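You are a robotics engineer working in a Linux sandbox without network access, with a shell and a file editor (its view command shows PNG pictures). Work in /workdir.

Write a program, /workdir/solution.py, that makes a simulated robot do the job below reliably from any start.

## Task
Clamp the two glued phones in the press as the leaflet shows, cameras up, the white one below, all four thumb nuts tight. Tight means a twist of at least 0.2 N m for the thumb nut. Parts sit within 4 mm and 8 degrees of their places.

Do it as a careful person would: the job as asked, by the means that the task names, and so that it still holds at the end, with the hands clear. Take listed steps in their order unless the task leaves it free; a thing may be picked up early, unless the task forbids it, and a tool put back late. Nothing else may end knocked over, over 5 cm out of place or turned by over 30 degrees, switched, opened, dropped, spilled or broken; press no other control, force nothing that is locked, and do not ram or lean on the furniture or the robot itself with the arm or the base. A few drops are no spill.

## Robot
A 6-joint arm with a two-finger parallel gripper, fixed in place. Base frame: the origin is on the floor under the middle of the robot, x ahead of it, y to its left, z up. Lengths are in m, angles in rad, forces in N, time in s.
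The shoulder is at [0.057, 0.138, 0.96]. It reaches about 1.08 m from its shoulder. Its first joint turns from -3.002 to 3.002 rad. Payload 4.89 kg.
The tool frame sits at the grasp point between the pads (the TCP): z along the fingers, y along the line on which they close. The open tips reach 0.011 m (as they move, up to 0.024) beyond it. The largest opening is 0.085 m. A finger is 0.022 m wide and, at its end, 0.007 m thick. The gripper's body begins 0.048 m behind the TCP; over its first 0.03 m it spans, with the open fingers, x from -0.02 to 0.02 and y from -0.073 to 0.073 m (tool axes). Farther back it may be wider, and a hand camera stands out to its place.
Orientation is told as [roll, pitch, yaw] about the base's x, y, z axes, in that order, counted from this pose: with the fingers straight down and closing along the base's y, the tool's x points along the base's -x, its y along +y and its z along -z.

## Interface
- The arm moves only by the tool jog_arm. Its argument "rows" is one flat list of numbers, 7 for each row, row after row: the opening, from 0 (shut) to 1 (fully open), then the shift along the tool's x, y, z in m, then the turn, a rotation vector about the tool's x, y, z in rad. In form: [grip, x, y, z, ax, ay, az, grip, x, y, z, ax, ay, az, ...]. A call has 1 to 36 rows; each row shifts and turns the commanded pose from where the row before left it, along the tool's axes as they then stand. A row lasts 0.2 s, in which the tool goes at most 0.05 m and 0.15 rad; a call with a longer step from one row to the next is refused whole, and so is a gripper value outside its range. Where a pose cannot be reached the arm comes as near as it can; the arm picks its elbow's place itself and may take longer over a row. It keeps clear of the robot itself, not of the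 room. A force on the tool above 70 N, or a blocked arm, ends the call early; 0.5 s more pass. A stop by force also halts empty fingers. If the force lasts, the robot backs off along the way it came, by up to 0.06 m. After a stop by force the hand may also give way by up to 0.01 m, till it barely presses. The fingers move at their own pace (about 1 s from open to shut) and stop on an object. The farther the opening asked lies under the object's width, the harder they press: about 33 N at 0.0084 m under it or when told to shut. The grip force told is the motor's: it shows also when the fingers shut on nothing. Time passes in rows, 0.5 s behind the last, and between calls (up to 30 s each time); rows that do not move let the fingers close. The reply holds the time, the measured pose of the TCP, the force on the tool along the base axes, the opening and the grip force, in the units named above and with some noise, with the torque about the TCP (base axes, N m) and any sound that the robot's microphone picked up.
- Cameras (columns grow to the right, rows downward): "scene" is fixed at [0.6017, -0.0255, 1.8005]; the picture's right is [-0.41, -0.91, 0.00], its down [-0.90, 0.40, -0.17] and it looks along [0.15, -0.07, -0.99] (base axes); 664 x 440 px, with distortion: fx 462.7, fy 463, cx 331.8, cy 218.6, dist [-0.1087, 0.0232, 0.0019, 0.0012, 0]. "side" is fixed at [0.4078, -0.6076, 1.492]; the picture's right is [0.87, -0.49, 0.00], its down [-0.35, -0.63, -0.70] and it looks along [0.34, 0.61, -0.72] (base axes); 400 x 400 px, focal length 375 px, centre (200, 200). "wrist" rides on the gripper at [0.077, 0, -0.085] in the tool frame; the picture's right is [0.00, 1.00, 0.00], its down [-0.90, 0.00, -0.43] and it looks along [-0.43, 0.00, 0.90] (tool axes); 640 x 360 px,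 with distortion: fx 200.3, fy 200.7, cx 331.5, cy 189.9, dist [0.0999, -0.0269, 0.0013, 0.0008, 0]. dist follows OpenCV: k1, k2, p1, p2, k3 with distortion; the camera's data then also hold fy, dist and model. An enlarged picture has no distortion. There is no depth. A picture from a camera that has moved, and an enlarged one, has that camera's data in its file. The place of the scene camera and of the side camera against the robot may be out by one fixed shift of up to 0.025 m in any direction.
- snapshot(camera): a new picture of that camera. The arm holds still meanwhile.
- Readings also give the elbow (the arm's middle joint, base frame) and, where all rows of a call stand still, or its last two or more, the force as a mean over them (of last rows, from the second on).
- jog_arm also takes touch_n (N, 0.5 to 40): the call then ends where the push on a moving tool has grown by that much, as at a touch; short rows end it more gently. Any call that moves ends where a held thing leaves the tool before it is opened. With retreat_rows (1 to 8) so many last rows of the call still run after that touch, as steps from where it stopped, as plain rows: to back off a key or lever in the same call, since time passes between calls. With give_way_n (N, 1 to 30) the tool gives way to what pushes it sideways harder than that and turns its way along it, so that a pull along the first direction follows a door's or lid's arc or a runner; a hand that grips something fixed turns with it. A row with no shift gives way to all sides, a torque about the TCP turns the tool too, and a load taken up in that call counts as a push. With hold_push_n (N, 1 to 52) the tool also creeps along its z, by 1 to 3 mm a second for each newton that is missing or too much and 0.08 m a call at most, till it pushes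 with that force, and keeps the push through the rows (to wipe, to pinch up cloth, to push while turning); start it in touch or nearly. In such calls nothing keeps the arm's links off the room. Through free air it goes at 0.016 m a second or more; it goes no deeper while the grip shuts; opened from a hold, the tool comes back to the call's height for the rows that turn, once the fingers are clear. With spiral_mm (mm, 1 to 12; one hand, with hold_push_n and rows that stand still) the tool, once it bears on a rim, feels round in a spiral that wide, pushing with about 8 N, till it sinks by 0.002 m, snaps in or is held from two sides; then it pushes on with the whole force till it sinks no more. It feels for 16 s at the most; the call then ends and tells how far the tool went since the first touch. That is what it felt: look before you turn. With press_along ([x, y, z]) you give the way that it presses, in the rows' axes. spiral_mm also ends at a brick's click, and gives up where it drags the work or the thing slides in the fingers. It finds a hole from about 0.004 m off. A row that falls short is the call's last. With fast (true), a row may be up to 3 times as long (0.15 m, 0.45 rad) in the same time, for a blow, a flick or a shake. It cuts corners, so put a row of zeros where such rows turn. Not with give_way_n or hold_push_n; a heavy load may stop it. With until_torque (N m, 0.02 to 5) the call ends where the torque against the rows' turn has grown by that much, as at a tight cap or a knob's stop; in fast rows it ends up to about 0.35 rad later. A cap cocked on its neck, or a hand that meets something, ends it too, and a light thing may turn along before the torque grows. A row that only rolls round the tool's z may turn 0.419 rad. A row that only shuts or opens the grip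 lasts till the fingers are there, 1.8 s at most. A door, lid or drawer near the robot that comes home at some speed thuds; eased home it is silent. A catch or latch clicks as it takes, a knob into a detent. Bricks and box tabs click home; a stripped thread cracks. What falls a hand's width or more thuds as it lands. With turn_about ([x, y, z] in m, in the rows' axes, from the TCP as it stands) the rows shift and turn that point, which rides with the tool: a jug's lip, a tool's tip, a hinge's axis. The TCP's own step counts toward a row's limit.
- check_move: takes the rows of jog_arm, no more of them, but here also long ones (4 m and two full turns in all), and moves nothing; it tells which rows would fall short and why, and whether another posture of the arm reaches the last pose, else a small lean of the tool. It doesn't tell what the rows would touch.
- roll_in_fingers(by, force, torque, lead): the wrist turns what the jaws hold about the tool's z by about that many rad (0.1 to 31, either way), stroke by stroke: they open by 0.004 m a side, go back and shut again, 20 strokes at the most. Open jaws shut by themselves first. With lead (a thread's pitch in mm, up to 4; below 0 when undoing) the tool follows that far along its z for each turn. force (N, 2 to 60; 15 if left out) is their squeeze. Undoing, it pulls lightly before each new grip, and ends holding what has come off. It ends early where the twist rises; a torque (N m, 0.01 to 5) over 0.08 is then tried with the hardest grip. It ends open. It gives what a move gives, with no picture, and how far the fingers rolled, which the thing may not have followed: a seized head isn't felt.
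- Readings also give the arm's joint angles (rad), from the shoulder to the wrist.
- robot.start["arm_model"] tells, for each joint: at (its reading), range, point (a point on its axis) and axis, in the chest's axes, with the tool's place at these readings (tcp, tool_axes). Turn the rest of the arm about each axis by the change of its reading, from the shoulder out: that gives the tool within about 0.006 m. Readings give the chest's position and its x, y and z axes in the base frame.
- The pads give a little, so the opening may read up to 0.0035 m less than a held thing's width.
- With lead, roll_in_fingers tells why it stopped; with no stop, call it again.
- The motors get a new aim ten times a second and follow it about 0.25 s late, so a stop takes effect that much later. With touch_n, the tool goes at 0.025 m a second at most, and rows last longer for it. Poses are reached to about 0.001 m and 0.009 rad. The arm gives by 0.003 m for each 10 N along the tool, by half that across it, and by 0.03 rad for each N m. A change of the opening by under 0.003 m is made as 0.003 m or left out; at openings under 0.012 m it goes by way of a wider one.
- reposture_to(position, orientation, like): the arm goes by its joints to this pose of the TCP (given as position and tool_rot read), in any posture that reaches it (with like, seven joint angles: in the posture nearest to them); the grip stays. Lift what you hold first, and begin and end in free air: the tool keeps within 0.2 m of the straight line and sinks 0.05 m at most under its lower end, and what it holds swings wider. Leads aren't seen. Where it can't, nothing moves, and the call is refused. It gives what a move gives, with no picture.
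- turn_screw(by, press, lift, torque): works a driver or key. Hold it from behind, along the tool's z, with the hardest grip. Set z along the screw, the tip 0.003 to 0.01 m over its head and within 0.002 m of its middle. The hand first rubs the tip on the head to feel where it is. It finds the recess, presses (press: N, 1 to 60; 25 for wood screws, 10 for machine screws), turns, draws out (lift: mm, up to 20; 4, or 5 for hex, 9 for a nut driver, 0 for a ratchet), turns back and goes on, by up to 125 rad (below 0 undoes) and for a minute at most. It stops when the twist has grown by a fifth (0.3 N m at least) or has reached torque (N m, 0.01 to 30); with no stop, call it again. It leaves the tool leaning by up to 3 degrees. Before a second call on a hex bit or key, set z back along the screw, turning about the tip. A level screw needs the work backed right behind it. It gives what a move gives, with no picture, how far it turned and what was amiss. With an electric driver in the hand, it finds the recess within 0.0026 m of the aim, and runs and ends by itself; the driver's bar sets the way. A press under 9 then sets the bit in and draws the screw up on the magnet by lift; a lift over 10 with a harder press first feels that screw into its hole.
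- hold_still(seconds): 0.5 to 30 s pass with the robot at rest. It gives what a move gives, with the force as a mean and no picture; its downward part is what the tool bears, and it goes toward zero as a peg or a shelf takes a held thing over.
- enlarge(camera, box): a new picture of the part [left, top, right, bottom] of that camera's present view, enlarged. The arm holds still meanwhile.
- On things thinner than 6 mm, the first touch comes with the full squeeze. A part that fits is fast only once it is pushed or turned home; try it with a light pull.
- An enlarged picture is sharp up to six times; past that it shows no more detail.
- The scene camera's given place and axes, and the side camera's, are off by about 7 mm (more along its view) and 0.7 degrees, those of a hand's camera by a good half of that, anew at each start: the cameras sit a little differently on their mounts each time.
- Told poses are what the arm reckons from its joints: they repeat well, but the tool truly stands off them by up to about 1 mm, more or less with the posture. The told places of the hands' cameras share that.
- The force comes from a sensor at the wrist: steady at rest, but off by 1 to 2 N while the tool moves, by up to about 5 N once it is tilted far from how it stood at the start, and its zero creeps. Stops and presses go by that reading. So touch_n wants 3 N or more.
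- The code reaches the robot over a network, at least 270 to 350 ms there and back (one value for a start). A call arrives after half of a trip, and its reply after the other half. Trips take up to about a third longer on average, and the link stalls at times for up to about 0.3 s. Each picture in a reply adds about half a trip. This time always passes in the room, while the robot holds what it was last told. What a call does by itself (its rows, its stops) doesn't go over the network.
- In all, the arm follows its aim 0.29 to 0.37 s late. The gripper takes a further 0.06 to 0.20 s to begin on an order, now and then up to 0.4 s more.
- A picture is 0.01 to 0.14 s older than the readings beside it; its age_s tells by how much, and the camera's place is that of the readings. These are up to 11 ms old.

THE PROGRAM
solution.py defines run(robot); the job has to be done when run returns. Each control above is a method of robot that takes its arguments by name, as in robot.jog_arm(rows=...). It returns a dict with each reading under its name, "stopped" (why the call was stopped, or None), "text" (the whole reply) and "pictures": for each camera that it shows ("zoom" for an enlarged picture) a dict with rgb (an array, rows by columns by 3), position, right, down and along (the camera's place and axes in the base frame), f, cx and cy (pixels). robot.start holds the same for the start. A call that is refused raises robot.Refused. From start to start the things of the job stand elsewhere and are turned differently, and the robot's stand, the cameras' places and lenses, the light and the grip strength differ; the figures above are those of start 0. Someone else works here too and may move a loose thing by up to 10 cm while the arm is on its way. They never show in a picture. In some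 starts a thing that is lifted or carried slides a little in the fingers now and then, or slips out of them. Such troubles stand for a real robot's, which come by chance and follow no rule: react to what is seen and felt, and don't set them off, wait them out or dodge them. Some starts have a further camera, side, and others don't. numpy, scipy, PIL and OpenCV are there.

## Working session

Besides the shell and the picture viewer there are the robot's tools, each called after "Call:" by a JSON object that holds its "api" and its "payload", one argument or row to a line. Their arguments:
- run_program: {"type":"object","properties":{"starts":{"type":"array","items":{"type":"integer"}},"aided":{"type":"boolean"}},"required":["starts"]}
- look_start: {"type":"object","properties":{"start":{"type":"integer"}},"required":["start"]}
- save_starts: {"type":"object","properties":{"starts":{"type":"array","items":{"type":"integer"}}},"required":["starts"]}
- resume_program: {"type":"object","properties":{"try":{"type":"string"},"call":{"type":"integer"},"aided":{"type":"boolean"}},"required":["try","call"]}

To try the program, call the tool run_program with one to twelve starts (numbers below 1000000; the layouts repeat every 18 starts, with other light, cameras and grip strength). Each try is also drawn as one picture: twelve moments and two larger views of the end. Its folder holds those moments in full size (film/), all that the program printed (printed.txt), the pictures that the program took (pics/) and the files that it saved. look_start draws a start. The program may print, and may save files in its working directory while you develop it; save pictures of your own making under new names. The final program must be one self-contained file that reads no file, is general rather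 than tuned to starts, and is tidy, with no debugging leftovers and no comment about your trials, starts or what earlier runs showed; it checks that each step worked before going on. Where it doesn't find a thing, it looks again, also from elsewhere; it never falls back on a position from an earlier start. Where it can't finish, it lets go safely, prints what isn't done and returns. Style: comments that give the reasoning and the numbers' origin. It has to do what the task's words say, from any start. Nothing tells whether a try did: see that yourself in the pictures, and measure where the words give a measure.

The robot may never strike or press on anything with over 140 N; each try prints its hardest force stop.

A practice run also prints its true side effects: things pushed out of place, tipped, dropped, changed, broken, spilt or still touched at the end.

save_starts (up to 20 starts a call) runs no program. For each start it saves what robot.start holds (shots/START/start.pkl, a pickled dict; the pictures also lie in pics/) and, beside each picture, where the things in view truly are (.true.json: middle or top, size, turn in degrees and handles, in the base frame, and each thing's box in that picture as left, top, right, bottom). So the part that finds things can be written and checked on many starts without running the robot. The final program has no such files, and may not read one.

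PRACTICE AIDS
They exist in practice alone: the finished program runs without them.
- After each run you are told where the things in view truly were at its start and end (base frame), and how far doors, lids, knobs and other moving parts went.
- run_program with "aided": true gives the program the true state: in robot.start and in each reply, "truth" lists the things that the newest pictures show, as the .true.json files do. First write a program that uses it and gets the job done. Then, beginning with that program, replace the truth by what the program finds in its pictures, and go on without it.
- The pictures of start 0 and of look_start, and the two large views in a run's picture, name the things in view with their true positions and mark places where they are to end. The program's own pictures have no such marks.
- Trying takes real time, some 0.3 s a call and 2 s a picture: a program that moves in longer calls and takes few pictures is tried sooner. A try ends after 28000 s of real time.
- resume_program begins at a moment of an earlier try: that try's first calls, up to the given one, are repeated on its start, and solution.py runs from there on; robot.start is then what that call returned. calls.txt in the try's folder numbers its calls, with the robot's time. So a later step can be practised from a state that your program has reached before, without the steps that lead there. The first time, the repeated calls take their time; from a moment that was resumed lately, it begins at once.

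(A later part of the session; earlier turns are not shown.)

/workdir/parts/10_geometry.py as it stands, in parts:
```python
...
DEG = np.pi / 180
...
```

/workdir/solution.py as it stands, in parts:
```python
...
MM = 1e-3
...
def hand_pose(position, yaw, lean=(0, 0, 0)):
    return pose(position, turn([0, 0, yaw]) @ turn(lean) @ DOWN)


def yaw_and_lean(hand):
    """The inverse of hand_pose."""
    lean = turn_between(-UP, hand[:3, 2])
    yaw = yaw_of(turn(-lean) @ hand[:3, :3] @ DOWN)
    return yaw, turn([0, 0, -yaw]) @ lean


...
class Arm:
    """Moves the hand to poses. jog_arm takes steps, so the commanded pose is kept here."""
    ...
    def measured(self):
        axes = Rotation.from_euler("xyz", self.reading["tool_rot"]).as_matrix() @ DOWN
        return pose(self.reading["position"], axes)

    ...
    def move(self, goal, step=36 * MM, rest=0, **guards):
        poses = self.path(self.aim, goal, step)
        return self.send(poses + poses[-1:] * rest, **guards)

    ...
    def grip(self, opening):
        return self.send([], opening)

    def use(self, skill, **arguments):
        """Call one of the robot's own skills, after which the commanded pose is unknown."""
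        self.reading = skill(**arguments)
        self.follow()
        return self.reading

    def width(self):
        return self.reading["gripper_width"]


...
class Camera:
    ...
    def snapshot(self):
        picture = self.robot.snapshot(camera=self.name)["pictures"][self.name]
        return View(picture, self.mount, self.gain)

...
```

```bash
cd /workdir && cat build.py && sed -n 555,564p runs/021_start62/calls.txt && cat > xtight.py <<'EOF'


def run(robot):
    import json
    out = open("tight.txt", "w")
    def say(*a):
        print(*a, file=out, flush=True)
    start = dict(robot.start)
    say(sorted(start.keys()))
    arm = Arm.__new__(Arm)
    arm.robot, arm.reading = robot, robot.start
    arm.aim = arm.measured(); arm.opening = arm.width()
    arm.shoulder = np.array([0.06, 0.0, 0.96]); arm.offset = 0.133; arm.links = np.array([.425, .392]); arm.wrist_link = .1; arm.hand_length = .242
    if "arm_model" in robot.start:
        arm = Arm(robot); arm.opening = arm.width()
    def nut_truth(xy):
        t = robot.snapshot(camera="wrist").get("truth") or []
        t = [x for x in t if "nut" in str(x.get("name"))]
        if not t: return None
        return min(t, key=lambda x: np.hypot(*(np.array(x["centre"][:2]) - xy)))
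    spots = [[0.7232,-0.0786], [0.6564,0.0176], [0.7233,0.0179], [0.6565,-0.0789]]
    for n, xy in enumerate(spots):
        yaw = yaw_and_lean(arm.aim)[0]
        arm.opening = 0.038
        arm.move(hand_pose([*arm.aim[:2, 3], 0.90], yaw))
        arm.move(hand_pose([*xy, 0.90], yaw))
        arm.move(hand_pose([*xy, 0.856], yaw))
        arm.move(hand_pose([*xy, 0.838], yaw), step=4 * MM, touch_n=7)
        say("NUT", n, json.dumps(nut_truth(xy), default=lambda o: np.asarray(o).tolist()))
        r = arm.use(robot.hold_still, seconds=0.5)
        m0 = r["moment"][2]
        arm.grip(0)
        r = arm.use(robot.hold_still, seconds=0.5)
        say("gripped", r["gripper_width"], "Mz", r["moment"][2] - m0, json.dumps(nut_truth(xy), default=lambda o: np.asarray(o).tolist()))
        for k in range(14):
            arm.reading = robot.jog_arm(rows=[0, 0, 0, 0, 0, 0, 0.03, 0, 0, 0, 0, 0, 0, 0,  0, 0, 0, 0, 0, 0, 0])
            r = arm.reading
            t = nut_truth(xy)
            say(k, "yaw %.3f" % r["tool_rot"][2], "Mz %.3f" % (r["moment"][2] - m0), "w", r["gripper_width"], t and {a: b for a, b in t.items() if a not in ("box", "size", "name")})
            if abs(r["moment"][2] - m0) > 0.36: break
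        arm.aim = arm.measured()
        arm.grip(0.038)
        for k in range(4):
            r = arm.use(robot.roll_in_fingers, by=2.0, force=30, torque=0.3, lead=1.25)
            arm.opening = arm.width()
            t = nut_truth(xy)
            say("roll", r["fingers rolled"], r["strokes"], r["stopped"], t and {a: b for a, b in t.items() if a not in ("box", "size", "name")})
            if k == 0: say(r["text"])
EOF
python3 build.py xtight.py && tail -5 solution.py
```

```text
import glob,sys,re
files=sorted(glob.glob('/workdir/parts/*.py'))
src='\n\n'.join(open(f).read().strip('\n')+'\n' for f in files)
extra=[a for a in sys.argv[1:] if a.endswith('.py')]
if 'final' in sys.argv:
    src=''.join(l for l in src.splitlines(True) if '#DBG' not in l)
    src=re.sub(r'\n{4,}','\n\n\n',src)
for e in extra: src+='\n\n'+open(e).read()
open('/workdir/solution.py','w').write(src)
compile(src,'solution.py','exec'); print(len(src.splitlines()),'lines')
555 1339.8 s jog_arm
556 1341.3 s jog_arm
557 1343.3 s jog_arm
558 1378.3 s roll_in_fingers
559 1392.1 s roll_in_fingers
560 1393.8 s jog_arm
561 1395.5 s jog_arm
562 1396.9 s jog_arm
563 1399.0 s jog_arm
564 1414.3 s roll_in_fingers
2180 lines
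            r = arm.use(robot.roll_in_fingers, by=2.0, force=30, torque=0.3, lead=1.25)
            arm.opening = arm.width()
            t = nut_truth(xy)
            say("roll", r["fingers rolled"], r["strokes"], r["stopped"], t and {a: b for a, b in t.items() if a not in ("box", "size", "name")})
            if k == 0: say(r["text"])
```

Call:
{"api": "resume_program", "payload": {
  "try": "021_start62",
  "call": 560,
  "aided": true
}}

```text
start 62: the program ran to its end; ended at 1776 s after 140 calls; force stops 0; side effects: none; picture: runs/022_start62/film.png
truly, at the start (base frame, m): silicone pad middle [0.663, 0.301, 0.734], turned -50.0 degrees; glued phone middle [0.514, -0.233, 0.735], turned -107.0 degrees; silicone pad middle [0.868, 0.296, 0.734], turned 72.0 degrees; glued phone middle [0.622, -0.235, 0.735], turned -91.0 degrees; silicone pad middle [0.565, 0.061, 0.734], turned 81.0 degrees; press plate middle [0.743, -0.224, 0.746], turned -120.0 degrees; stop pin middle [0.795, 0.195, 0.761], turned -90.0 degrees; stop pin middle [0.795, 0.155, 0.761], turned -90.0 degrees; buffer sleeve middle [0.656, 0.117, 0.737], turned -95.0 degrees; buffer sleeve middle [0.594, -0.126, 0.737], turned -100.0 degrees; buffer sleeve middle [0.762, 0.086, 0.737], turned 96.0 degrees; buffer sleeve middle [0.704, -0.343, 0.737], turned 134.0 degrees; thumb nut middle [0.674, 0.169, 0.737], turned -145.0 degrees; thumb nut middle [0.489, 0.135, 0.737], turned 14.0 degrees; thumb nut middle [0.492, -0.078, 0.737], turned 26.0 degrees; thumb nut middle [0.58, -0.071, 0.737], turned -76.0 degrees
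truly, at the end (base frame, m): silicone pad middle [0.69, -0.03, 0.769], turned -91.0 degrees; glued phone middle [0.689, -0.031, 0.76], turned -90.0 degrees; silicone pad middle [0.69, -0.03, 0.786], turned 90.0 degrees; glued phone middle [0.689, -0.031, 0.778], turned -90.0 degrees; silicone pad middle [0.69, -0.03, 0.751], turned 90.0 degrees; press plate middle [0.69, -0.03, 0.806], turned -90.0 degrees; stop pin middle [0.69, -0.101, 0.763], turned -90.0 degrees; stop pin middle [0.69, 0.04, 0.763], turned -90.0 degrees; buffer sleeve middle [0.656, 0.018, 0.805], turned -104.0 degrees; buffer sleeve middle [0.722, -0.078, 0.805], turned -94.0 degrees; buffer sleeve middle [0.722, 0.018, 0.805], turned 83.0 degrees; buffer sleeve middle [0.656, -0.078, 0.805], turned 147.0 degrees; thumb nut middle [0.656, -0.078, 0.82], turned -60.0 degrees; thumb nut middle [0.656, 0.018, 0.82], turned -10.0 degrees; thumb nut middle [0.723, -0.078, 0.82], turned -30.0 degrees; thumb nut middle [0.723, 0.018, 0.82], turned -115.0 degrees
```

```bash
cd /workdir && cut -c1-330 runs/022_start62/tight.txt
```

```text
['arm_model', 'chest axes', 'chest position', 'contact_force', 'elbow', 'gripper_force', 'gripper_width', 'joint angles', "joints allow a turn about the tool's z of", 'moment', 'pictures', 'position', 'stopped', 'text', 'time_s', 'tool_rot', 'truth']
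NUT 0 {"name": "thumb nut", "centre": [0.723, -0.078, 0.82], "size": [0.027, 0.027, 0.015], "yaw": -34.0, "tilt": 0, "foot_top_z": [0.813, 0.828]}
gripped 0.0269 Mz 0.0 {"name": "thumb nut", "centre": [0.723, -0.078, 0.82], "size": [0.027, 0.027, 0.015], "yaw": -34.0, "tilt": 0, "foot_top_z": [0.813, 0.828]}
0 yaw -2.140 Mz 0.290 w 0.0269 {'centre': [0.723, -0.078, 0.82], 'yaw': -35.0, 'tilt': 0, 'foot_top_z': [0.813, 0.828]}
1 yaw -2.171 Mz 0.340 w 0.0269 {'centre': [0.723, -0.078, 0.82], 'yaw': -35.0, 'tilt': 0, 'foot_top_z': [0.813, 0.828]}
2 yaw -2.197 Mz 0.330 w 0.0269 {'centre': [0.723, -0.078, 0.82], 'yaw': -35.0, 'tilt': 0, 'foot_top_z': [0.813, 0.828]}
3 yaw -2.234 Mz 0.290 w 0.0269 {'centre': [0.723, -0.078, 0.82], 'yaw': -35.0, 'tilt': 0, 'foot_top_z': [0.813, 0.828]}
4 yaw -2.260 Mz 0.300 w 0.0269 {'centre': [0.723, -0.078, 0.82], 'yaw': -35.0, 'tilt': 0, 'foot_top_z': [0.813, 0.828]}
5 yaw -2.295 Mz 0.240 w 0.0269 {'centre': [0.723, -0.078, 0.82], 'yaw': -35.0, 'tilt': 0, 'foot_top_z': [0.813, 0.828]}
6 yaw -2.327 Mz 0.190 w 0.0264 {'centre': [0.723, -0.078, 0.82], 'yaw': -35.0, 'tilt': 0, 'foot_top_z': [0.813, 0.828]}
7 yaw -2.358 Mz 0.150 w 0.0264 {'centre': [0.723, -0.078, 0.82], 'yaw': -35.0, 'tilt': 0, 'foot_top_z': [0.813, 0.828]}
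8 yaw -2.391 Mz 0.100 w 0.0264 {'centre': [0.723, -0.078, 0.82], 'yaw': -35.0, 'tilt': 0, 'foot_top_z': [0.813, 0.828]}
9 yaw -2.416 Mz 0.060 w 0.026 {'centre': [0.723, -0.078, 0.82], 'yaw': -35.0, 'tilt': 0, 'foot_top_z': [0.813, 0.828]}
10 yaw -2.452 Mz 0.010 w 0.026 {'centre': [0.723, -0.078, 0.82], 'yaw': -35.0, 'tilt': 0, 'foot_top_z': [0.813, 0.828]}
11 yaw -2.478 Mz -0.040 w 0.0257 {'centre': [0.723, -0.078, 0.82], 'yaw': -35.0, 'tilt': 0, 'foot_top_z': [0.813, 0.828]}
12 yaw -2.512 Mz 0.010 w 0.0252 {'centre': [0.723, -0.078, 0.82], 'yaw': -34.0, 'tilt': 0, 'foot_top_z': [0.813, 0.828]}
13 yaw -2.536 Mz 0.100 w 0.0252 {'centre': [0.723, -0.078, 0.82], 'yaw': -35.0, 'tilt': 0, 'foot_top_z': [0.813, 0.828]}
roll 0.14 2 the twist at the wrist rose to the torque asked for {'centre': [0.723, -0.078, 0.82], 'yaw': -34.0, 'tilt': 0, 'foot_top_z': [0.813, 0.828]}
time_s: 1459.0
position: [0.7236, -0.0782, 0.8376]
tool_rot: [0.0, -0.006, -1.82]
contact_force: [-0.1, -0.4, 0.7]
mean force: [-0.02, -0.34, 0.58]
moment: [0.09, 0.01, -0.02]
gripper_width: 0.0381
gripper_force: 0.0
joint angles: [-0.318, 0.597, 0.0, 1.607, 2.204, 1.576, 1.503]
elbow: [0.289, -0.068, 1.3121]
chest position: [-0.0001, -0.0001, 0.9601]
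chest axes: [[1.0, 0.0, 0.0], [0.0, 1.0, 0.0], [0.0, 0.0, 1.0]]
fingers rolled: 0.14
strokes: 2
stopped: the twist at the wrist rose to the torque asked for
roll 0.0 2 the twist at the wrist rose to the torque asked for {'centre': [0.723, -0.078, 0.82], 'yaw': -34.0, 'tilt': 0, 'foot_top_z': [0.813, 0.828]}
roll 0.087 2 the twist at the wrist rose to the torque asked for {'centre': [0.723, -0.078, 0.82], 'yaw': -32.0, 'tilt': 0, 'foot_top_z': [0.813, 0.828]}
roll 0.105 2 the twist at the wrist rose to the torque asked for {'centre': [0.723, -0.078, 0.82], 'yaw': -30.0, 'tilt': 0, 'foot_top_z': [0.813, 0.828]}
NUT 1 {"name": "thumb nut", "centre": [0.656, 0.018, 0.82], "size": [0.027, 0.027, 0.015], "yaw": -11.0, "tilt": 0, "foot_top_z": [0.813, 0.828]}
gripped 0.0252 Mz -0.01 {"name": "thumb nut", "centre": [0.656, 0.018, 0.82], "size": [0.027, 0.027, 0.015], "yaw": -11.0, "tilt": 0, "foot_top_z": [0.813, 0.828]}
0 yaw -2.154 Mz 0.270 w 0.0248 {'centre': [0.656, 0.018, 0.82], 'yaw': -12.0, 'tilt': 0, 'foot_top_z': [0.813, 0.828]}
1 yaw -2.176 Mz 0.480 w 0.0248 {'centre': [0.656, 0.018, 0.82], 'yaw': -12.0, 'tilt': 0, 'foot_top_z': [0.813, 0.828]}
roll 0.105 2 the twist at the wrist rose to the torque asked for {'centre': [0.656, 0.018, 0.82], 'yaw': -7.0, 'tilt': 0, 'foot_top_z': [0.813, 0.828]}
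time_s: 1534.5
position: [0.6568, 0.0178, 0.8379]
tool_rot: [0.002, 0.004, -2.29]
contact_force: [0.1, 0.1, 1.1]
mean force: [0.01, -0.11, 0.99]
moment: [0.01, 0.02, -0.04]
gripper_width: 0.0381
gripper_force: 0.0
joint angles: [-0.197, 0.459, 0.0, 1.841, 2.304, 1.567, 2.093]
elbow: [0.2461, -0.0301, 1.3409]
chest position: [-0.0001, -0.0001, 0.9601]
chest axes: [[1.0, 0.0, 0.0], [0.0, 1.0, 0.0], [0.0, 0.0, 1.0]]
fingers rolled: 0.105
strokes: 2
stopped: the twist at the wrist rose to the torque asked for
roll 0.105 2 the twist at the wrist rose to the torque asked for {'centre': [0.656, 0.018, 0.82], 'yaw': -8.0, 'tilt': 0, 'foot_top_z': [0.813, 0.828]}
roll 0.105 2 the twist at the wrist rose to the torque asked for {'centre': [0.656, 0.018, 0.82], 'yaw': -8.0, 'tilt': 0, 'foot_top_z': [0.813, 0.828]}
roll 0.436 2 the twist at the wrist rose to the torque asked for {'centre': [0.656, 0.018, 0.82], 'yaw': -10.0, 'tilt': 0, 'foot_top_z': [0.813, 0.828]}
NUT 2 {"name": "thumb nut", "centre": [0.723, 0.018, 0.82], "size": [0.027, 0.027, 0.015], "yaw": -86.0, "tilt": 0, "foot_top_z": [0.812, 0.827]}
gripped 0.0269 Mz 0.07 {"name": "thumb nut", "centre": [0.723, 0.018, 0.82], "size": [0.027, 0.027, 0.015], "yaw": -86.0, "tilt": 0, "foot_top_z": [0.812, 0.827]}
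0 yaw -2.175 Mz 0.300 w 0.0269 {'centre': [0.723, 0.018, 0.82], 'yaw': -87.0, 'tilt': 0, 'foot_top_z': [0.812, 0.827]}
1 yaw -2.208 Mz 0.280 w 0.0269 {'centre': [0.723, 0.018, 0.82], 'yaw': -89.0, 'tilt': 0, 'foot_top_z': [0.812, 0.827]}
2 yaw -2.237 Mz 0.300 w 0.0269 {'centre': [0.723, 0.018, 0.82], 'yaw': -91.0, 'tilt': 0, 'foot_top_z': [0.812, 0.827]}
3 yaw -2.269 Mz 0.260 w 0.0269 {'centre': [0.723, 0.018, 0.82], 'yaw': -92.0, 'tilt': 0, 'foot_top_z': [0.812, 0.827]}
4 yaw -2.299 Mz 0.240 w 0.0269 {'centre': [0.723, 0.018, 0.82], 'yaw': -94.0, 'tilt': 0, 'foot_top_z': [0.812, 0.827]}
5 yaw -2.328 Mz 0.220 w 0.0269 {'centre': [0.723, 0.018, 0.82], 'yaw': -95.0, 'tilt': 0, 'foot_top_z': [0.812, 0.827]}
6 yaw -2.360 Mz 0.270 w 0.0269 {'centre': [0.723, 0.018, 0.82], 'yaw': -97.0, 'tilt': 0, 'foot_top_z': [0.812, 0.827]}
7 yaw -2.389 Mz 0.210 w 0.0269 {'centre': [0.723, 0.018, 0.82], 'yaw': -99.0, 'tilt': 0, 'foot_top_z': [0.812, 0.827]}
8 yaw -2.421 Mz 0.230 w 0.0269 {'centre': [0.723, 0.018, 0.82], 'yaw': -100.0, 'tilt': 0, 'foot_top_z': [0.812, 0.827]}
9 yaw -2.452 Mz 0.190 w 0.0269 {'centre': [0.723, 0.018, 0.82], 'yaw': -101.0, 'tilt': 0, 'foot_top_z': [0.812, 0.827]}
10 yaw -2.478 Mz 0.270 w 0.0269 {'centre': [0.723, 0.018, 0.82], 'yaw': -102.0, 'tilt': 0, 'foot_top_z': [0.812, 0.827]}
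11 yaw -2.510 Mz 0.210 w 0.0269 {'centre': [0.723, 0.018, 0.82], 'yaw': -104.0, 'tilt': 0, 'foot_top_z': [0.812, 0.827]}
12 yaw -2.541 Mz 0.320 w 0.0269 {'centre': [0.723, 0.018, 0.82], 'yaw': -105.0, 'tilt': 0, 'foot_top_z': [0.812, 0.827]}
13 yaw -2.572 Mz 0.290 w 0.0269 {'centre': [0.723, 0.018, 0.82], 'yaw': -105.0, 'tilt': 0, 'foot_top_z': [0.812, 0.827]}
roll 0.0 2 the twist at the wrist rose to the torque asked for {'centre': [0.723, 0.018, 0.82], 'yaw': -110.0, 'tilt': 0, 'foot_top_z': [0.812, 0.827]}
time_s: 1652.2
position: [0.723, 0.0174, 0.8381]
tool_rot: [0.0, -0.005, -1.52]
contact_force: [0.2, 0.1, 0.4]
mean force: [0.14, -0.17, 0.13]
moment: [0.03, 0.05, -0.04]
gripper_width: 0.0399
gripper_force: 0.1
joint angles: [-0.175, 0.586, 0.0, 1.625, 2.213, 1.576, 1.346]
elbow: [0.2929, -0.034, 1.314]
chest position: [-0.0001, -0.0001, 0.9601]
chest axes: [[1.0, 0.0, 0.0], [0.0, 1.0, 0.0], [0.0, 0.0, 1.0]]
fingers rolled: 0.0
strokes: 2
stopped: the twist at the wrist rose to the torque asked for
roll 0.0 2 the twist at the wrist rose to the torque asked for {'centre': [0.723, 0.018, 0.82], 'yaw': -111.0, 'tilt': 0, 'foot_top_z': [0.812, 0.827]}
roll 0.0 2 the twist at the wrist rose to the torque asked for {'centre': [0.723, 0.018, 0.82], 'yaw': -113.0, 'tilt': 0, 'foot_top_z': [0.812, 0.827]}
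roll 0.0 2 the twist at the wrist rose to the torque asked for {'centre': [0.723, 0.018, 0.82], 'yaw': -115.0, 'tilt': 0, 'foot_top_z': [0.812, 0.827]}
NUT 3 {"name": "thumb nut", "centre": [0.656, -0.078, 0.82], "size": [0.027, 0.027, 0.015], "yaw": -55.0, "tilt": 0, "foot_top_z": [0.812, 0.827]}
gripped 0.0269 Mz 0.03 {"name": "thumb nut", "centre": [0.656, -0.078, 0.82], "size": [0.027, 0.027, 0.015], "yaw": -55.0, "tilt": 0, "foot_top_z": [0.812, 0.827]}
0 yaw -1.634 Mz 0.210 w 0.0269 {'centre': [0.656, -0.078, 0.82], 'yaw': -56.0, 'tilt': 0, 'foot_top_z': [0.812, 0.827]}
1 yaw -1.661 Mz 0.210 w 0.0269 {'centre': [0.656, -0.078, 0.82], 'yaw': -58.0, 'tilt': 0, 'foot_top_z': [0.812, 0.827]}
2 yaw -1.692 Mz 0.220 w 0.0269 {'centre': [0.656, -0.078, 0.82], 'yaw': -60.0, 'tilt': 0, 'foot_top_z': [0.812, 0.827]}
3 yaw -1.716 Mz 0.480 w 0.0269 {'centre': [0.656, -0.078, 0.82], 'yaw': -60.0, 'tilt': 0, 'foot_top_z': [0.812, 0.827]}
roll 0.0 2 the twist at the wrist rose to the torque asked for {'centre': [0.656, -0.078, 0.82], 'yaw': -58.0, 'tilt': 0, 'foot_top_z': [0.812, 0.827]}
time_s: 1732.1
position: [0.6561, -0.0791, 0.8376]
tool_rot: [0.0, 0.005, -1.822]
contact_force: [0.0, -0.5, 0.6]
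mean force: [-0.06, -0.33, 0.57]
moment: [0.1, 0.01, 0.0]
gripper_width: 0.0396
gripper_force: 0.0
joint angles: [-0.36, 0.469, 0.0, 1.824, 2.292, 1.566, 1.463]
elbow: [0.2428, -0.0611, 1.339]
chest position: [-0.0001, -0.0001, 0.9601]
chest axes: [[1.0, 0.0, 0.0], [0.0, 1.0, 0.0], [0.0, 0.0, 1.0]]
fingers rolled: 0.0
strokes: 2
stopped: the twist at the wrist rose to the torque asked for
roll 0.244 2 the twist at the wrist rose to the torque asked for {'centre': [0.656, -0.078, 0.82], 'yaw': -56.0, 'tilt': 0, 'foot_top_z': [0.812, 0.827]}
roll 0.0 2 the twist at the wrist rose to the torque asked for {'centre': [0.656, -0.078, 0.82], 'yaw': -59.0, 'tilt': 0, 'foot_top_z': [0.812, 0.827]}
roll 0.0 2 the twist at the wrist rose to the torque asked for {'centre': [0.656, -0.078, 0.82], 'yaw': -60.0, 'tilt': 0, 'foot_top_z': [0.812, 0.827]}
```

```bash
cd /workdir
cat > xtight.py <<'EOF'


def run(robot):
    out = open("tight.txt", "w")
    def say(*a):
        print(*a, file=out, flush=True)
    arm = Arm(robot); arm.opening = arm.width()
    def nut_truth(xy):
        t = robot.snapshot(camera="wrist").get("truth") or []
        t = [x for x in t if "nut" in str(x.get("name"))]
        return min(t, key=lambda x: np.hypot(*(np.array(x["centre"][:2]) - xy)))["yaw"]
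    spots = [[0.7232,-0.0786], [0.6564,0.0176], [0.7233,0.0179], [0.6565,-0.0789]]
    for n in (2, 3):
        xy = spots[n]
        yaw = yaw_and_lean(arm.aim)[0]
        arm.opening = 0.038
        arm.move(hand_pose([*arm.aim[:2, 3], 0.90], yaw))
        arm.move(hand_pose([*xy, 0.90], yaw))
        arm.move(hand_pose([*xy, 0.856], yaw))
        ny = nut_truth(xy) * DEG
        yaw = ny + 22.5 * DEG + 45 * DEG * np.round((-0.5 - ny - 22.5 * DEG) / (45 * DEG))
        arm.move(hand_pose([*xy, 0.856], yaw))
        arm.move(hand_pose([*xy, 0.838], yaw), step=4 * MM, touch_n=7)
        say("NUT", n, nut_truth(xy))
        r = arm.use(robot.hold_still, seconds=0.5)
        m0 = r["moment"][2]
        arm.grip(0)
        def step(by):
            arm.reading = r = robot.jog_arm(rows=[0, 0, 0, 0, 0, 0, by, 0, 0, 0, 0, 0, 0, 0,  0, 0, 0, 0, 0, 0, 0])
            t = nut_truth(xy)
            say("%+.3f" % by, "yaw %.1f" % (r["tool_rot"][2] / DEG), "Mz %.2f" % (r["moment"][2] - m0), "w", r["gripper_width"], "nut", t, "F", r["contact_force"], r["gripper_force"], r["stopped"] or "", [l for l in r["text"].splitlines() if "sound" in l or "heard" in l])
            return r["moment"][2] - m0, t
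        for k in range(40):
            m, t = step(0.03)
            if m > 0.45: break
        t0 = t
        for k in range(14):
            m, t = step(-0.015)
        for k in range(26):
            m, t = step(0.015)
        arm.aim = arm.measured()
        arm.grip(0.038)
        say("open", nut_truth(xy))
EOF
python3 build.py xtight.py
```

```text
2175 lines
```

Call:
{"api": "resume_program", "payload": {
  "try": "021_start62",
  "call": 560,
  "aided": true
}}

```text
start 62: the program ran to its end; ended at 1676 s after 250 calls; force stops 0; side effects: none; picture: runs/023_start62/film.png
truly, at the start (base frame, m): silicone pad middle [0.663, 0.301, 0.734], turned -50.0 degrees; glued phone middle [0.514, -0.233, 0.735], turned -107.0 degrees; silicone pad middle [0.868, 0.296, 0.734], turned 72.0 degrees; glued phone middle [0.622, -0.235, 0.735], turned -91.0 degrees; silicone pad middle [0.565, 0.061, 0.734], turned 81.0 degrees; press plate middle [0.743, -0.224, 0.746], turned -120.0 degrees; stop pin middle [0.795, 0.195, 0.761], turned -90.0 degrees; stop pin middle [0.795, 0.155, 0.761], turned -90.0 degrees; buffer sleeve middle [0.656, 0.117, 0.737], turned -95.0 degrees; buffer sleeve middle [0.594, -0.126, 0.737], turned -100.0 degrees; buffer sleeve middle [0.762, 0.086, 0.737], turned 96.0 degrees; buffer sleeve middle [0.704, -0.343, 0.737], turned 134.0 degrees; thumb nut middle [0.674, 0.169, 0.737], turned -145.0 degrees; thumb nut middle [0.489, 0.135, 0.737], turned 14.0 degrees; thumb nut middle [0.492, -0.078, 0.737], turned 26.0 degrees; thumb nut middle [0.58, -0.071, 0.737], turned -76.0 degrees
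truly, at the end (base frame, m): silicone pad middle [0.69, -0.029, 0.769], turned -91.0 degrees; glued phone middle [0.689, -0.031, 0.76], turned -91.0 degrees; silicone pad middle [0.69, -0.03, 0.786], turned 90.0 degrees; glued phone middle [0.689, -0.031, 0.778], turned -91.0 degrees; silicone pad middle [0.69, -0.03, 0.751], turned 90.0 degrees; press plate middle [0.69, -0.03, 0.806], turned -91.0 degrees; stop pin middle [0.69, -0.101, 0.763], turned -90.0 degrees; buffer sleeve middle [0.656, 0.019, 0.805], turned -105.0 degrees; buffer sleeve middle [0.722, -0.078, 0.805], turned -94.0 degrees; buffer sleeve middle [0.722, 0.018, 0.805], turned 80.0 degrees; buffer sleeve middle [0.656, -0.077, 0.805], turned 146.0 degrees; thumb nut middle [0.656, -0.078, 0.82], turned -60.0 degrees; thumb nut middle [0.656, 0.018, 0.82], turned -11.0 degrees; thumb nut middle [0.723, -0.078, 0.82], turned -34.0 degrees; thumb nut middle [0.723, 0.018, 0.82], turned -132.0 degrees; press base middle [0.69, -0.03, 0.776], turned -90.0 degrees
```

```bash
cd /workdir && cut -c1-130 runs/023_start62/tight.txt
```

```text
NUT 2 -86.0
+0.030 yaw -19.7 Mz 0.29 w 0.0248 nut -87.0 F [0.9, 0.5, 0.3] 42.1  []
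+0.030 yaw -21.6 Mz 0.19 w 0.0248 nut -88.0 F [0.8, -0.9, 0.8] 42.0  []
+0.030 yaw -23.3 Mz 0.31 w 0.0248 nut -90.0 F [-0.8, 0.4, 1.6] 41.9  []
+0.030 yaw -24.8 Mz 0.31 w 0.0248 nut -91.0 F [0.3, -1.2, 0.6] 41.7  []
+0.030 yaw -26.6 Mz 0.21 w 0.0252 nut -93.0 F [-1.6, -1.3, 1.6] 42.2  []
+0.030 yaw -28.3 Mz 0.17 w 0.0252 nut -95.0 F [-2.2, -0.5, 2.2] 41.8  []
+0.030 yaw -30.1 Mz 0.22 w 0.0252 nut -96.0 F [-0.5, -1.7, 1.5] 41.5  []
+0.030 yaw -31.8 Mz 0.21 w 0.0252 nut -98.0 F [-4.7, -3.7, 2.4] 41.6  []
+0.030 yaw -33.5 Mz 0.19 w 0.0252 nut -99.0 F [-2.8, -1.0, 2.4] 41.7  []
+0.030 yaw -35.2 Mz 0.31 w 0.0252 nut -101.0 F [-0.3, -2.3, 0.8] 41.7  []
+0.030 yaw -36.9 Mz 0.29 w 0.0252 nut -103.0 F [-2.1, -0.1, 0.1] 41.9  []
+0.030 yaw -38.6 Mz 0.36 w 0.0252 nut -104.0 F [-3.0, -2.4, 0.0] 42.0  []
+0.030 yaw -40.3 Mz 0.27 w 0.0252 nut -106.0 F [-1.3, -0.7, 0.0] 41.9  []
+0.030 yaw -42.0 Mz 0.30 w 0.0252 nut -107.0 F [-2.2, -2.7, 0.1] 41.4  []
+0.030 yaw -43.7 Mz 0.27 w 0.0252 nut -109.0 F [-4.3, -2.5, 0.3] 41.7  []
+0.030 yaw -45.3 Mz 0.29 w 0.0252 nut -111.0 F [-3.4, -3.8, 0.3] 41.6  []
+0.030 yaw -47.0 Mz 0.34 w 0.0252 nut -112.0 F [-4.6, -3.2, 0.1] 41.3  []
+0.030 yaw -48.9 Mz 0.31 w 0.0252 nut -114.0 F [-4.2, -2.0, 0.1] 41.5  []
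+0.030 yaw -50.5 Mz 0.31 w 0.0252 nut -116.0 F [-3.3, -2.6, 0.4] 42.1  []
+0.030 yaw -52.3 Mz 0.32 w 0.0252 nut -118.0 F [-0.5, -3.5, 0.2] 42.4  []
+0.030 yaw -53.9 Mz 0.30 w 0.0252 nut -119.0 F [-1.9, -3.4, 0.3] 42.1  []
+0.030 yaw -55.6 Mz 0.26 w 0.0252 nut -121.0 F [-4.9, -2.6, 0.0] 41.7  []
+0.030 yaw -57.2 Mz 0.27 w 0.0252 nut -122.0 F [-4.9, -3.0, 0.7] 42.2  []
+0.030 yaw -59.0 Mz 0.34 w 0.0252 nut -124.0 F [-3.8, -2.8, 0.7] 42.0  []
+0.030 yaw -60.7 Mz 0.30 w 0.0252 nut -126.0 F [-3.3, -3.8, 1.0] 41.9  []
+0.030 yaw -62.6 Mz 0.36 w 0.0252 nut -128.0 F [-0.5, -3.2, 0.1] 41.4  []
+0.030 yaw -64.3 Mz 0.31 w 0.0252 nut -129.0 F [-4.2, -3.5, 0.4] 42.4  []
+0.030 yaw -66.0 Mz 0.38 w 0.0252 nut -131.0 F [0.0, -3.7, 0.0] 41.3  []
+0.030 yaw -67.5 Mz 0.39 w 0.0252 nut -132.0 F [-4.9, -3.2, 0.2] 41.8  []
+0.030 yaw -68.9 Mz 0.69 w 0.0257 nut -132.0 F [-4.1, -2.6, -0.1] 41.1  []
-0.015 yaw -68.8 Mz 0.17 w 0.0257 nut -132.0 F [-2.5, -2.3, 0.2] 41.3  []
-0.015 yaw -68.4 Mz 0.13 w 0.0252 nut -132.0 F [1.2, -0.5, 0.3] 41.6  []
-0.015 yaw -67.7 Mz 0.04 w 0.0252 nut -132.0 F [0.0, -0.4, 0.5] 41.7  []
-0.015 yaw -66.8 Mz -0.06 w 0.0252 nut -132.0 F [-1.2, -0.1, 1.8] 42.0  []
-0.015 yaw -65.8 Mz -0.15 w 0.0252 nut -132.0 F [-1.5, 0.3, 2.0] 41.8  []
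-0.015 yaw -65.2 Mz -0.15 w 0.0248 nut -132.0 F [-1.9, -0.1, 1.7] 42.1  []
-0.015 yaw -64.4 Mz -0.16 w 0.0248 nut -131.0 F [1.4, 0.1, 0.5] 42.2  []
-0.015 yaw -63.3 Mz -0.09 w 0.0248 nut -131.0 F [1.3, 0.7, 0.7] 42.1  []
-0.015 yaw -62.6 Mz -0.17 w 0.0248 nut -130.0 F [0.5, 0.3, 0.4] 41.6  []
-0.015 yaw -61.7 Mz -0.26 w 0.0248 nut -130.0 F [0.2, -0.7, 0.4] 42.0  []
-0.015 yaw -60.9 Mz -0.25 w 0.0248 nut -129.0 F [0.6, -0.9, 0.1] 41.3  []
-0.015 yaw -60.0 Mz -0.24 w 0.0248 nut -128.0 F [1.5, -0.3, 0.2] 42.0  []
-0.015 yaw -59.2 Mz -0.25 w 0.0248 nut -128.0 F [-0.8, -0.8, 0.7] 42.0  []
-0.015 yaw -58.3 Mz -0.27 w 0.0248 nut -127.0 F [-1.7, -0.6, 0.9] 41.6  []
+0.015 yaw -58.4 Mz 0.17 w 0.0248 nut -127.0 F [1.6, -0.8, 0.6] 41.7  []
+0.015 yaw -59.2 Mz 0.22 w 0.0248 nut -127.0 F [-1.4, -2.5, 0.5] 41.7  []
+0.015 yaw -59.9 Mz 0.26 w 0.0248 nut -127.0 F [-0.7, -0.2, 0.3] 41.7  []
+0.015 yaw -60.8 Mz 0.28 w 0.0248 nut -128.0 F [-1.6, -0.2, 0.1] 41.3  []
+0.015 yaw -61.6 Mz 0.34 w 0.0248 nut -129.0 F [1.2, -1.1, 0.2] 42.0  []
+0.015 yaw -62.4 Mz 0.30 w 0.0248 nut -129.0 F [-2.1, 0.0, 0.1] 41.4  []
+0.015 yaw -63.5 Mz 0.33 w 0.0248 nut -130.0 F [-1.3, 0.2, 0.2] 41.5  []
+0.015 yaw -64.3 Mz 0.32 w 0.0252 nut -131.0 F [-4.4, -2.1, 0.2] 41.8  []
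+0.015 yaw -65.0 Mz 0.36 w 0.0252 nut -131.0 F [2.0, -0.3, 0.3] 41.8  []
+0.015 yaw -66.1 Mz 0.36 w 0.0252 nut -132.0 F [-1.0, -2.7, -0.2] 42.3  []
+0.015 yaw -66.5 Mz 0.43 w 0.0252 nut -132.0 F [-1.1, -0.3, 0.1] 41.6  []
+0.015 yaw -67.1 Mz 0.65 w 0.0252 nut -132.0 F [-3.1, -2.5, 0.3] 41.8  []
+0.015 yaw -68.0 Mz 0.74 w 0.0252 nut -132.0 F [0.1, -3.2, 0.0] 42.0  []
+0.015 yaw -69.0 Mz 0.69 w 0.0257 nut -132.0 F [-3.2, -2.8, -0.1] 41.7  []
+0.015 yaw -69.7 Mz 0.73 w 0.0257 nut -132.0 F [-1.9, -3.1, 0.2] 42.1  []
+0.015 yaw -70.7 Mz 0.58 w 0.0257 nut -132.0 F [-1.1, -2.9, 0.0] 42.2  []
+0.015 yaw -71.4 Mz 0.59 w 0.026 nut -132.0 F [-3.9, -2.2, 0.2] 42.0  []
+0.015 yaw -72.4 Mz 0.56 w 0.026 nut -132.0 F [-2.1, -2.7, 0.0] 41.9  []
+0.015 yaw -73.5 Mz 0.56 w 0.026 nut -132.0 F [-3.4, -2.5, 0.3] 41.3  []
+0.015 yaw -74.1 Mz 0.58 w 0.026 nut -132.0 F [-0.1, -0.5, 0.2] 41.9  []
+0.015 yaw -75.1 Mz 0.55 w 0.0264 nut -132.0 F [0.1, -0.3, 0.3] 41.6  []
+0.015 yaw -75.8 Mz 0.53 w 0.0264 nut -132.0 F [0.5, -1.2, 0.0] 42.3  []
+0.015 yaw -77.0 Mz 0.46 w 0.0264 nut -132.0 F [1.3, -1.3, -3.5] 41.8  []
+0.015 yaw -77.7 Mz 0.54 w 0.0264 nut -132.0 F [0.9, -0.7, -3.3] 41.0  []
+0.015 yaw -78.6 Mz 0.51 w 0.0264 nut -132.0 F [1.4, -1.0, -3.5] 42.1  []
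+0.015 yaw -79.4 Mz 0.50 w 0.0264 nut -132.0 F [0.6, -0.9, -2.5] 41.3  []
open -132.0
NUT 3 -55.0
+0.030 yaw -33.8 Mz 0.20 w 0.0248 nut -56.0 F [-1.5, 1.0, 1.6] 42.1  []
+0.030 yaw -35.6 Mz 0.17 w 0.0248 nut -58.0 F [-1.5, 0.7, 2.1] 41.9  []
+0.030 yaw -37.2 Mz 0.21 w 0.0248 nut -59.0 F [0.3, -1.2, 0.7] 41.8  []
+0.030 yaw -38.5 Mz 0.52 w 0.0248 nut -60.0 F [0.5, -0.5, 0.0] 41.9  []
-0.015 yaw -38.5 Mz 0.00 w 0.0248 nut -60.0 F [-1.6, 0.6, 1.6] 42.0  []
-0.015 yaw -37.7 Mz -0.11 w 0.0248 nut -59.0 F [-0.1, 0.3, 0.6] 41.4  []
-0.015 yaw -37.1 Mz -0.19 w 0.0248 nut -59.0 F [-0.6, -0.8, 1.3] 42.2  []
-0.015 yaw -36.1 Mz -0.15 w 0.0248 nut -58.0 F [1.6, -1.4, 0.4] 41.4  []
-0.015 yaw -35.2 Mz -0.14 w 0.0248 nut -57.0 F [-0.6, 1.3, 1.1] 41.6  []
-0.015 yaw -34.2 Mz -0.12 w 0.0248 nut -56.0 F [0.6, -0.7, 0.0] 42.0  []
-0.015 yaw -33.6 Mz -0.07 w 0.0248 nut -56.0 F [1.9, -0.3, 0.5] 41.7  []
-0.015 yaw -32.6 Mz -0.07 w 0.0248 nut -55.0 F [1.4, 0.1, 0.2] 42.1  []
-0.015 yaw -31.6 Mz -0.21 w 0.0248 nut -54.0 F [-0.2, -1.4, 0.8] 41.5  []
-0.015 yaw -31.0 Mz -0.08 w 0.0248 nut -54.0 F [0.6, 0.3, 0.3] 42.1  []
-0.015 yaw -30.1 Mz -0.06 w 0.0248 nut -53.0 F [-0.1, 0.8, 0.5] 41.4  []
-0.015 yaw -29.1 Mz -0.13 w 0.0248 nut -52.0 F [-1.9, 0.5, 2.6] 41.6  []
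-0.015 yaw -28.2 Mz -0.16 w 0.0248 nut -51.0 F [1.2, -1.8, 0.3] 41.6  []
-0.015 yaw -27.6 Mz -0.07 w 0.0248 nut -50.0 F [2.1, -0.7, 0.3] 41.6  []
+0.015 yaw -27.8 Mz 0.03 w 0.0248 nut -51.0 F [-0.3, -1.0, 0.7] 41.8  []
+0.015 yaw -28.6 Mz 0.13 w 0.0248 nut -51.0 F [0.2, -1.2, 0.5] 41.7  []
+0.015 yaw -29.5 Mz 0.19 w 0.0248 nut -52.0 F [0.9, -1.8, 0.5] 41.8  []
+0.015 yaw -30.3 Mz 0.20 w 0.0248 nut -53.0 F [1.8, -1.2, 0.2] 41.8  []
+0.015 yaw -31.2 Mz 0.16 w 0.0248 nut -53.0 F [1.5, -1.3, 0.2] 41.8  []
+0.015 yaw -32.1 Mz 0.09 w 0.0248 nut -54.0 F [-0.9, 0.0, 1.7] 42.0  []
+0.015 yaw -32.9 Mz 0.19 w 0.0248 nut -55.0 F [-1.7, 1.1, 2.0] 41.8  []
+0.015 yaw -33.7 Mz 0.15 w 0.0248 nut -56.0 F [-0.6, -1.1, 1.2] 41.8  []
+0.015 yaw -34.6 Mz 0.18 w 0.0248 nut -56.0 F [2.1, -0.3, 0.0] 42.0  []
+0.015 yaw -35.4 Mz 0.17 w 0.0248 nut -57.0 F [2.5, -1.0, 0.4] 41.7  []
+0.015 yaw -36.2 Mz 0.17 w 0.0248 nut -58.0 F [0.1, -0.2, 0.7] 41.9  []
+0.015 yaw -37.1 Mz 0.12 w 0.0248 nut -59.0 F [-2.0, 0.0, 2.6] 41.7  []
+0.015 yaw -38.1 Mz 0.18 w 0.0248 nut -60.0 F [-1.1, 0.2, 2.1] 41.4  []
+0.015 yaw -38.5 Mz 0.47 w 0.0248 nut -60.0 F [1.0, 0.2, 0.2] 41.1  []
+0.015 yaw -39.1 Mz 0.56 w 0.0252 nut -60.0 F [1.0, -0.7, 0.5] 41.8  []
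+0.015 yaw -39.8 Mz 0.66 w 0.0252 nut -60.0 F [0.4, -0.7, 0.3] 41.6  []
+0.015 yaw -40.7 Mz 0.69 w 0.0252 nut -60.0 F [-0.1, -0.9, 0.4] 41.7  []
+0.015 yaw -41.5 Mz 0.69 w 0.0257 nut -60.0 F [0.8, -1.4, 0.6] 42.1  []
+0.015 yaw -42.4 Mz 0.70 w 0.0257 nut -60.0 F [-1.1, -0.5, 1.2] 41.8  []
+0.015 yaw -43.4 Mz 0.61 w 0.0257 nut -60.0 F [0.2, -0.9, 0.3] 41.3  []
+0.015 yaw -44.2 Mz 0.64 w 0.026 nut -60.0 F [-0.5, -0.7, 1.2] 41.4  []
+0.015 yaw -45.3 Mz 0.59 w 0.026 nut -60.0 F [0.1, -0.6, 1.2] 41.5  []
+0.015 yaw -45.8 Mz 0.59 w 0.026 nut -60.0 F [1.0, -0.7, 0.4] 41.4  []
+0.015 yaw -47.0 Mz 0.54 w 0.026 nut -60.0 F [0.9, -0.7, 0.6] 41.7  []
+0.015 yaw -47.6 Mz 0.54 w 0.0264 nut -60.0 F [-0.1, -0.4, 0.4] 42.3  []
+0.015 yaw -48.8 Mz 0.53 w 0.0264 nut -60.0 F [0.3, -0.6, 0.4] 41.5  []
open -60.0
```

```bash
cd /workdir
cat parts/50_room.py
```

```text
# ---------------------------------------------------------------- room for the hand

FINGER_HALF_WIDTH = 11 * MM
FINGER_PLAY = 9 * MM                 # the fingers open by this much round a part
PUSH_GAP = 6 * MM                    # the fingers come down this far behind what they push
HOUSING_RADIUS = 60 * MM             # of the wrist's joints
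MAX_LEAN = 60.5 * DEG                # beyond it the hand's body would meet the bench

# A pose of the hand with a cost for being less than ideal. `width` is what lies between the
# fingers; a `square` grasp holds a part by its sides, so that its pose is known afterwards.
Option = namedtuple("Option", "hand cost width square", defaults=[True])


def finger_sections(width):
    """Cuts through one finger as (z, half x, inner y, outer y), from the tip backwards."""
    tip, inner = tip_reach(width), width / 2
    return [(tip, FINGER_HALF_WIDTH, inner, inner + 7.5 * MM),
            (tip - 20 * MM, FINGER_HALF_WIDTH, inner, inner + 12 * MM),
            (tip - 40 * MM, 14 * MM, inner, inner + 22 * MM),
            (-48 * MM, 20 * MM, inner, inner + 31 * MM)]


@lru_cache(maxsize=64)
def hand_cloud(width):
    """Points on the hand, with the room that the fingers need to open from `width`."""
    cuts = np.array(finger_sections(width)) + [0, 0, 0, FINGER_PLAY / 2]
    body = in_mm((-48, 20, 0, 0), (-78, 30, 0, 73), (-110, 40, 0, 60), (-200, 45, 0, 45))
    body[0, 3] = cuts[-1, 3]
    points = []
    for sections, across in ((cuts, 3), (body, 9)):
        for a, b in zip(sections, sections[1:]):
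            for z, half, inner, outer in np.linspace(a, b, 4):
                points += [(x, side * y, z) for x in np.linspace(-half, half, 5)
                           for y in np.linspace(inner, outer, across) for side in (1, -1)]
    camera = product(in_mm(50, 65, 80, 97), in_mm(-20, -7, 7, 20), in_mm(-110, -90, -72))
    return np.unique(np.round(points + list(camera), 6), axis=0)


def clearances(points, solids):
    """The distance from each (pose, size) to each point; below zero inside."""
    frames, sizes = (np.array(column) for column in zip(*solids))
    local = (points - frames[:, None, :3, 3]) @ frames[:, :3, :3]
    x, y, z = local.transpose(2, 0, 1)
    half_x, half_y, half_z = sizes.T[..., None] / 2
    beside = np.where(half_x == half_y, np.hypot(x, y) - half_x,
                      np.maximum(np.abs(x) - half_x, np.abs(y) - half_y))
    return np.maximum(beside, np.abs(z - half_z) - half_z)


def grasps(part):
    """Poses of the hand round an upright part.

    A leaning hand reaches farther, but mostly has to set the part down and take it anew.
    """
    kind, frame = part.kind, part.frame
    if kind.round or kind is PLATE:
        yaws, offsets = np.arange(36) * 10 * DEG, [0]
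    else:
        yaws, offsets = yaw_of(frame) + np.array([0, np.pi]), in_mm(0, -10, 10, -20, 20)
    for yaw, tilt in product(yaws, np.arange(-45, 46, 5) * DEG):
        axes = hand_pose((0, 0, 0), yaw, (0, tilt, 0))[:3, :3]
        # The lower corner of a leaning finger comes near the part's middle.
        slope = axes[2, 0]
        x = -np.clip(12 * MM * slope, -7 * MM, 7 * MM)
        height = kind.tip_height + (FINGER_HALF_WIDTH - abs(x)) * abs(slope)
        for offset in offsets:
            spot = apply(frame, [offset, 0, height]) - axes @ [x, 0, tip_reach(kind.width)]
            cost = 6 * (abs(tilt) > DEG) + 15 * abs(tilt) + abs(offset) / (6 * MM)
            yield Option(pose(spot, axes), cost, kind.width)


def pinches(kind):
    """Where a part can be held: the points, the line of closing and the width, in its frame."""
    length, width, height = kind.size
    if kind.round or kind is PLATE:
        heights = {PIN: in_mm(9, 27, 45), PLATE: [20 * MM]}.get(kind, [kind.middle[2]])
        for yaw in np.arange(12) * 15 * DEG:
            yield [z * UP for z in heights], heading(yaw), kind.width
    else:
        along = in_mm(0, -20, 20, -38, 38, -54, 54)
        yield [(x, 0, height / 2) for x in along], heading(np.pi / 2), kind.width
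    if kind.round:
        yield [height / 2 * UP], UP, height
    else:
        x, y = length / 2 - 9 * MM, width / 2 - 7 * MM
        yield [(i * x, j * y, height / 2) for i in (-1, -0.5, 0, 0.5, 1) for j in (-1, 0, 1)
               if abs(i) == 1 or j], UP, height


def grasps_anyhow(part):
    """Poses of the hand round a part in any pose.

    Best are those that lean little, and from which little more lean sets the part upright.
    """
    kind, frame = part.kind, part.frame
    for points, line, width in pinches(kind):
        by_faces = line is UP
        start = heading(0) if by_faces else -UP
        # Flat sides may be met askew; the fingers then turn the part or hold it by its edges.
        skews = [0] if kind.round or (kind is PLATE and not by_faces) else [0, -12, 12, -24, 24]
        for side, angle, skew in product((1, -1), np.arange(48) * 7.5 * DEG, np.array(skews) * DEG):
            y, z = side * line, turn(line * angle) @ start
            axes = frame[:3, :3] @ np.c_[np.cross(y, z), y, z] @ turn([skew, 0, 0])
            lean, slant = hand_lean(axes), np.arccos(np.clip(-z[2], -1, 1))
            if lean > MAX_LEAN or (kind is PLATE and not by_faces and slant > MAX_LEAN):
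                continue
            over = kind.reversible and slant > np.pi / 2
            cost = (3 * (lean ** 2 + (np.pi - slant if over else slant) ** 2) / (45 * DEG) ** 2
                    + abs(skew) / (3 * DEG) + 4 * (by_faces or skew != 0))
            span = round(width + 24 * MM * abs(np.sin(skew)), 4)
            for point, depth, x in product(points, in_mm(2.5, 5, 9), in_mm(0, -4, 4, -8, 8)):
                if by_faces and not kind.round and (x or depth < 4 * MM):
                    continue
                # A pin is best held near the end that will be its top.
                aside = (abs(point[2] - (9 if over else 45) * MM) / (4 * MM) if kind is PIN
                         else abs(point[0]) / (12 * MM))
                tip = tip_reach(span) - depth - width / 2 * abs(np.sin(skew))
                yield Option(pose(apply(frame, point) - axes @ [x, 0, tip], axes),
                             cost + aside + (x / (5 * MM)) ** 2 + (10 * MM / depth) ** 2 / 5,
                             span, not (by_faces or skew))


def rests(part, width):
    """Poses of the hand that put the held part down at the origin, as upright as may be.

    Given with each is the lean that is left to the part, from which it falls onto its foot.
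    """
    kind = part.kind
    righting = turn_between(-UP, part.frame[:3, 2])
    slant = np.linalg.norm(righting)
    # Chamfers and the nut's narrow collar make the round parts tip over sooner than a box.
    margin = (19 if kind.round else 12) * DEG
    tipping = max(np.arctan(kind.size[1] / kind.size[2]) - margin, 1 * DEG)
    # If it cannot be righted in one go, it is laid on its side or its back at a free spot.
    for left in [*np.arange(0, tipping, 7.5 * DEG), *[np.pi / 2] * int(kind.round), np.pi]:
        if abs(slant - left) < MAX_LEAN:
            hand = pose(axes=DOWN @ turn(-righting * (1 - left / max(slant, 1e-9))))
            load = apply(hand, part.outline())
            gap = max(0, load[:, 2].min() - apply(hand, hand_cloud(width))[:, 2].min() + 1 * MM)
            hand = shifted(hand, -np.r_[load[:, :2].mean(0), load[:, 2].min() - gap])
            cost = left / (6 * DEG) + 2 * (hand_lean(hand) / (45 * DEG)) ** 2 + gap / (2 * MM)
            for yaw in np.arange(24) * 15 * DEG:
                yield Option(flat(0, 0, 0, yaw) @ hand, cost, width)


def pushes(points, way, spacing):
    """Poses of the hand behind a thing, given by its points, that is to be pushed a level way."""
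    low, high = points[:, 2].min(), points[:, 2].max()
    behind = np.r_[points[:, :2].mean(0), low + 2.5 * MM]
    behind += way * ((points @ way).min() - behind @ way - PUSH_GAP)
    for side, tilt, y in product((1, -1), np.arange(-45, 46, 5) * DEG, in_mm(0, -4, 4)):
        hand = hand_pose((0, 0, 0), np.arctan2(side * way[1], side * way[0]), (0, tilt, 0))
        cloud = apply(hand, hand_cloud(spacing))
        lowest = cloud[:, 2].min()
        front = (cloud[cloud[:, 2] < lowest + high - low] @ way).max()
        yield Option(shifted(hand, behind - front * way - lowest * UP + y * hand[:3, 1]),
                     10 * abs(tilt) + abs(y) / MM, spacing)
```

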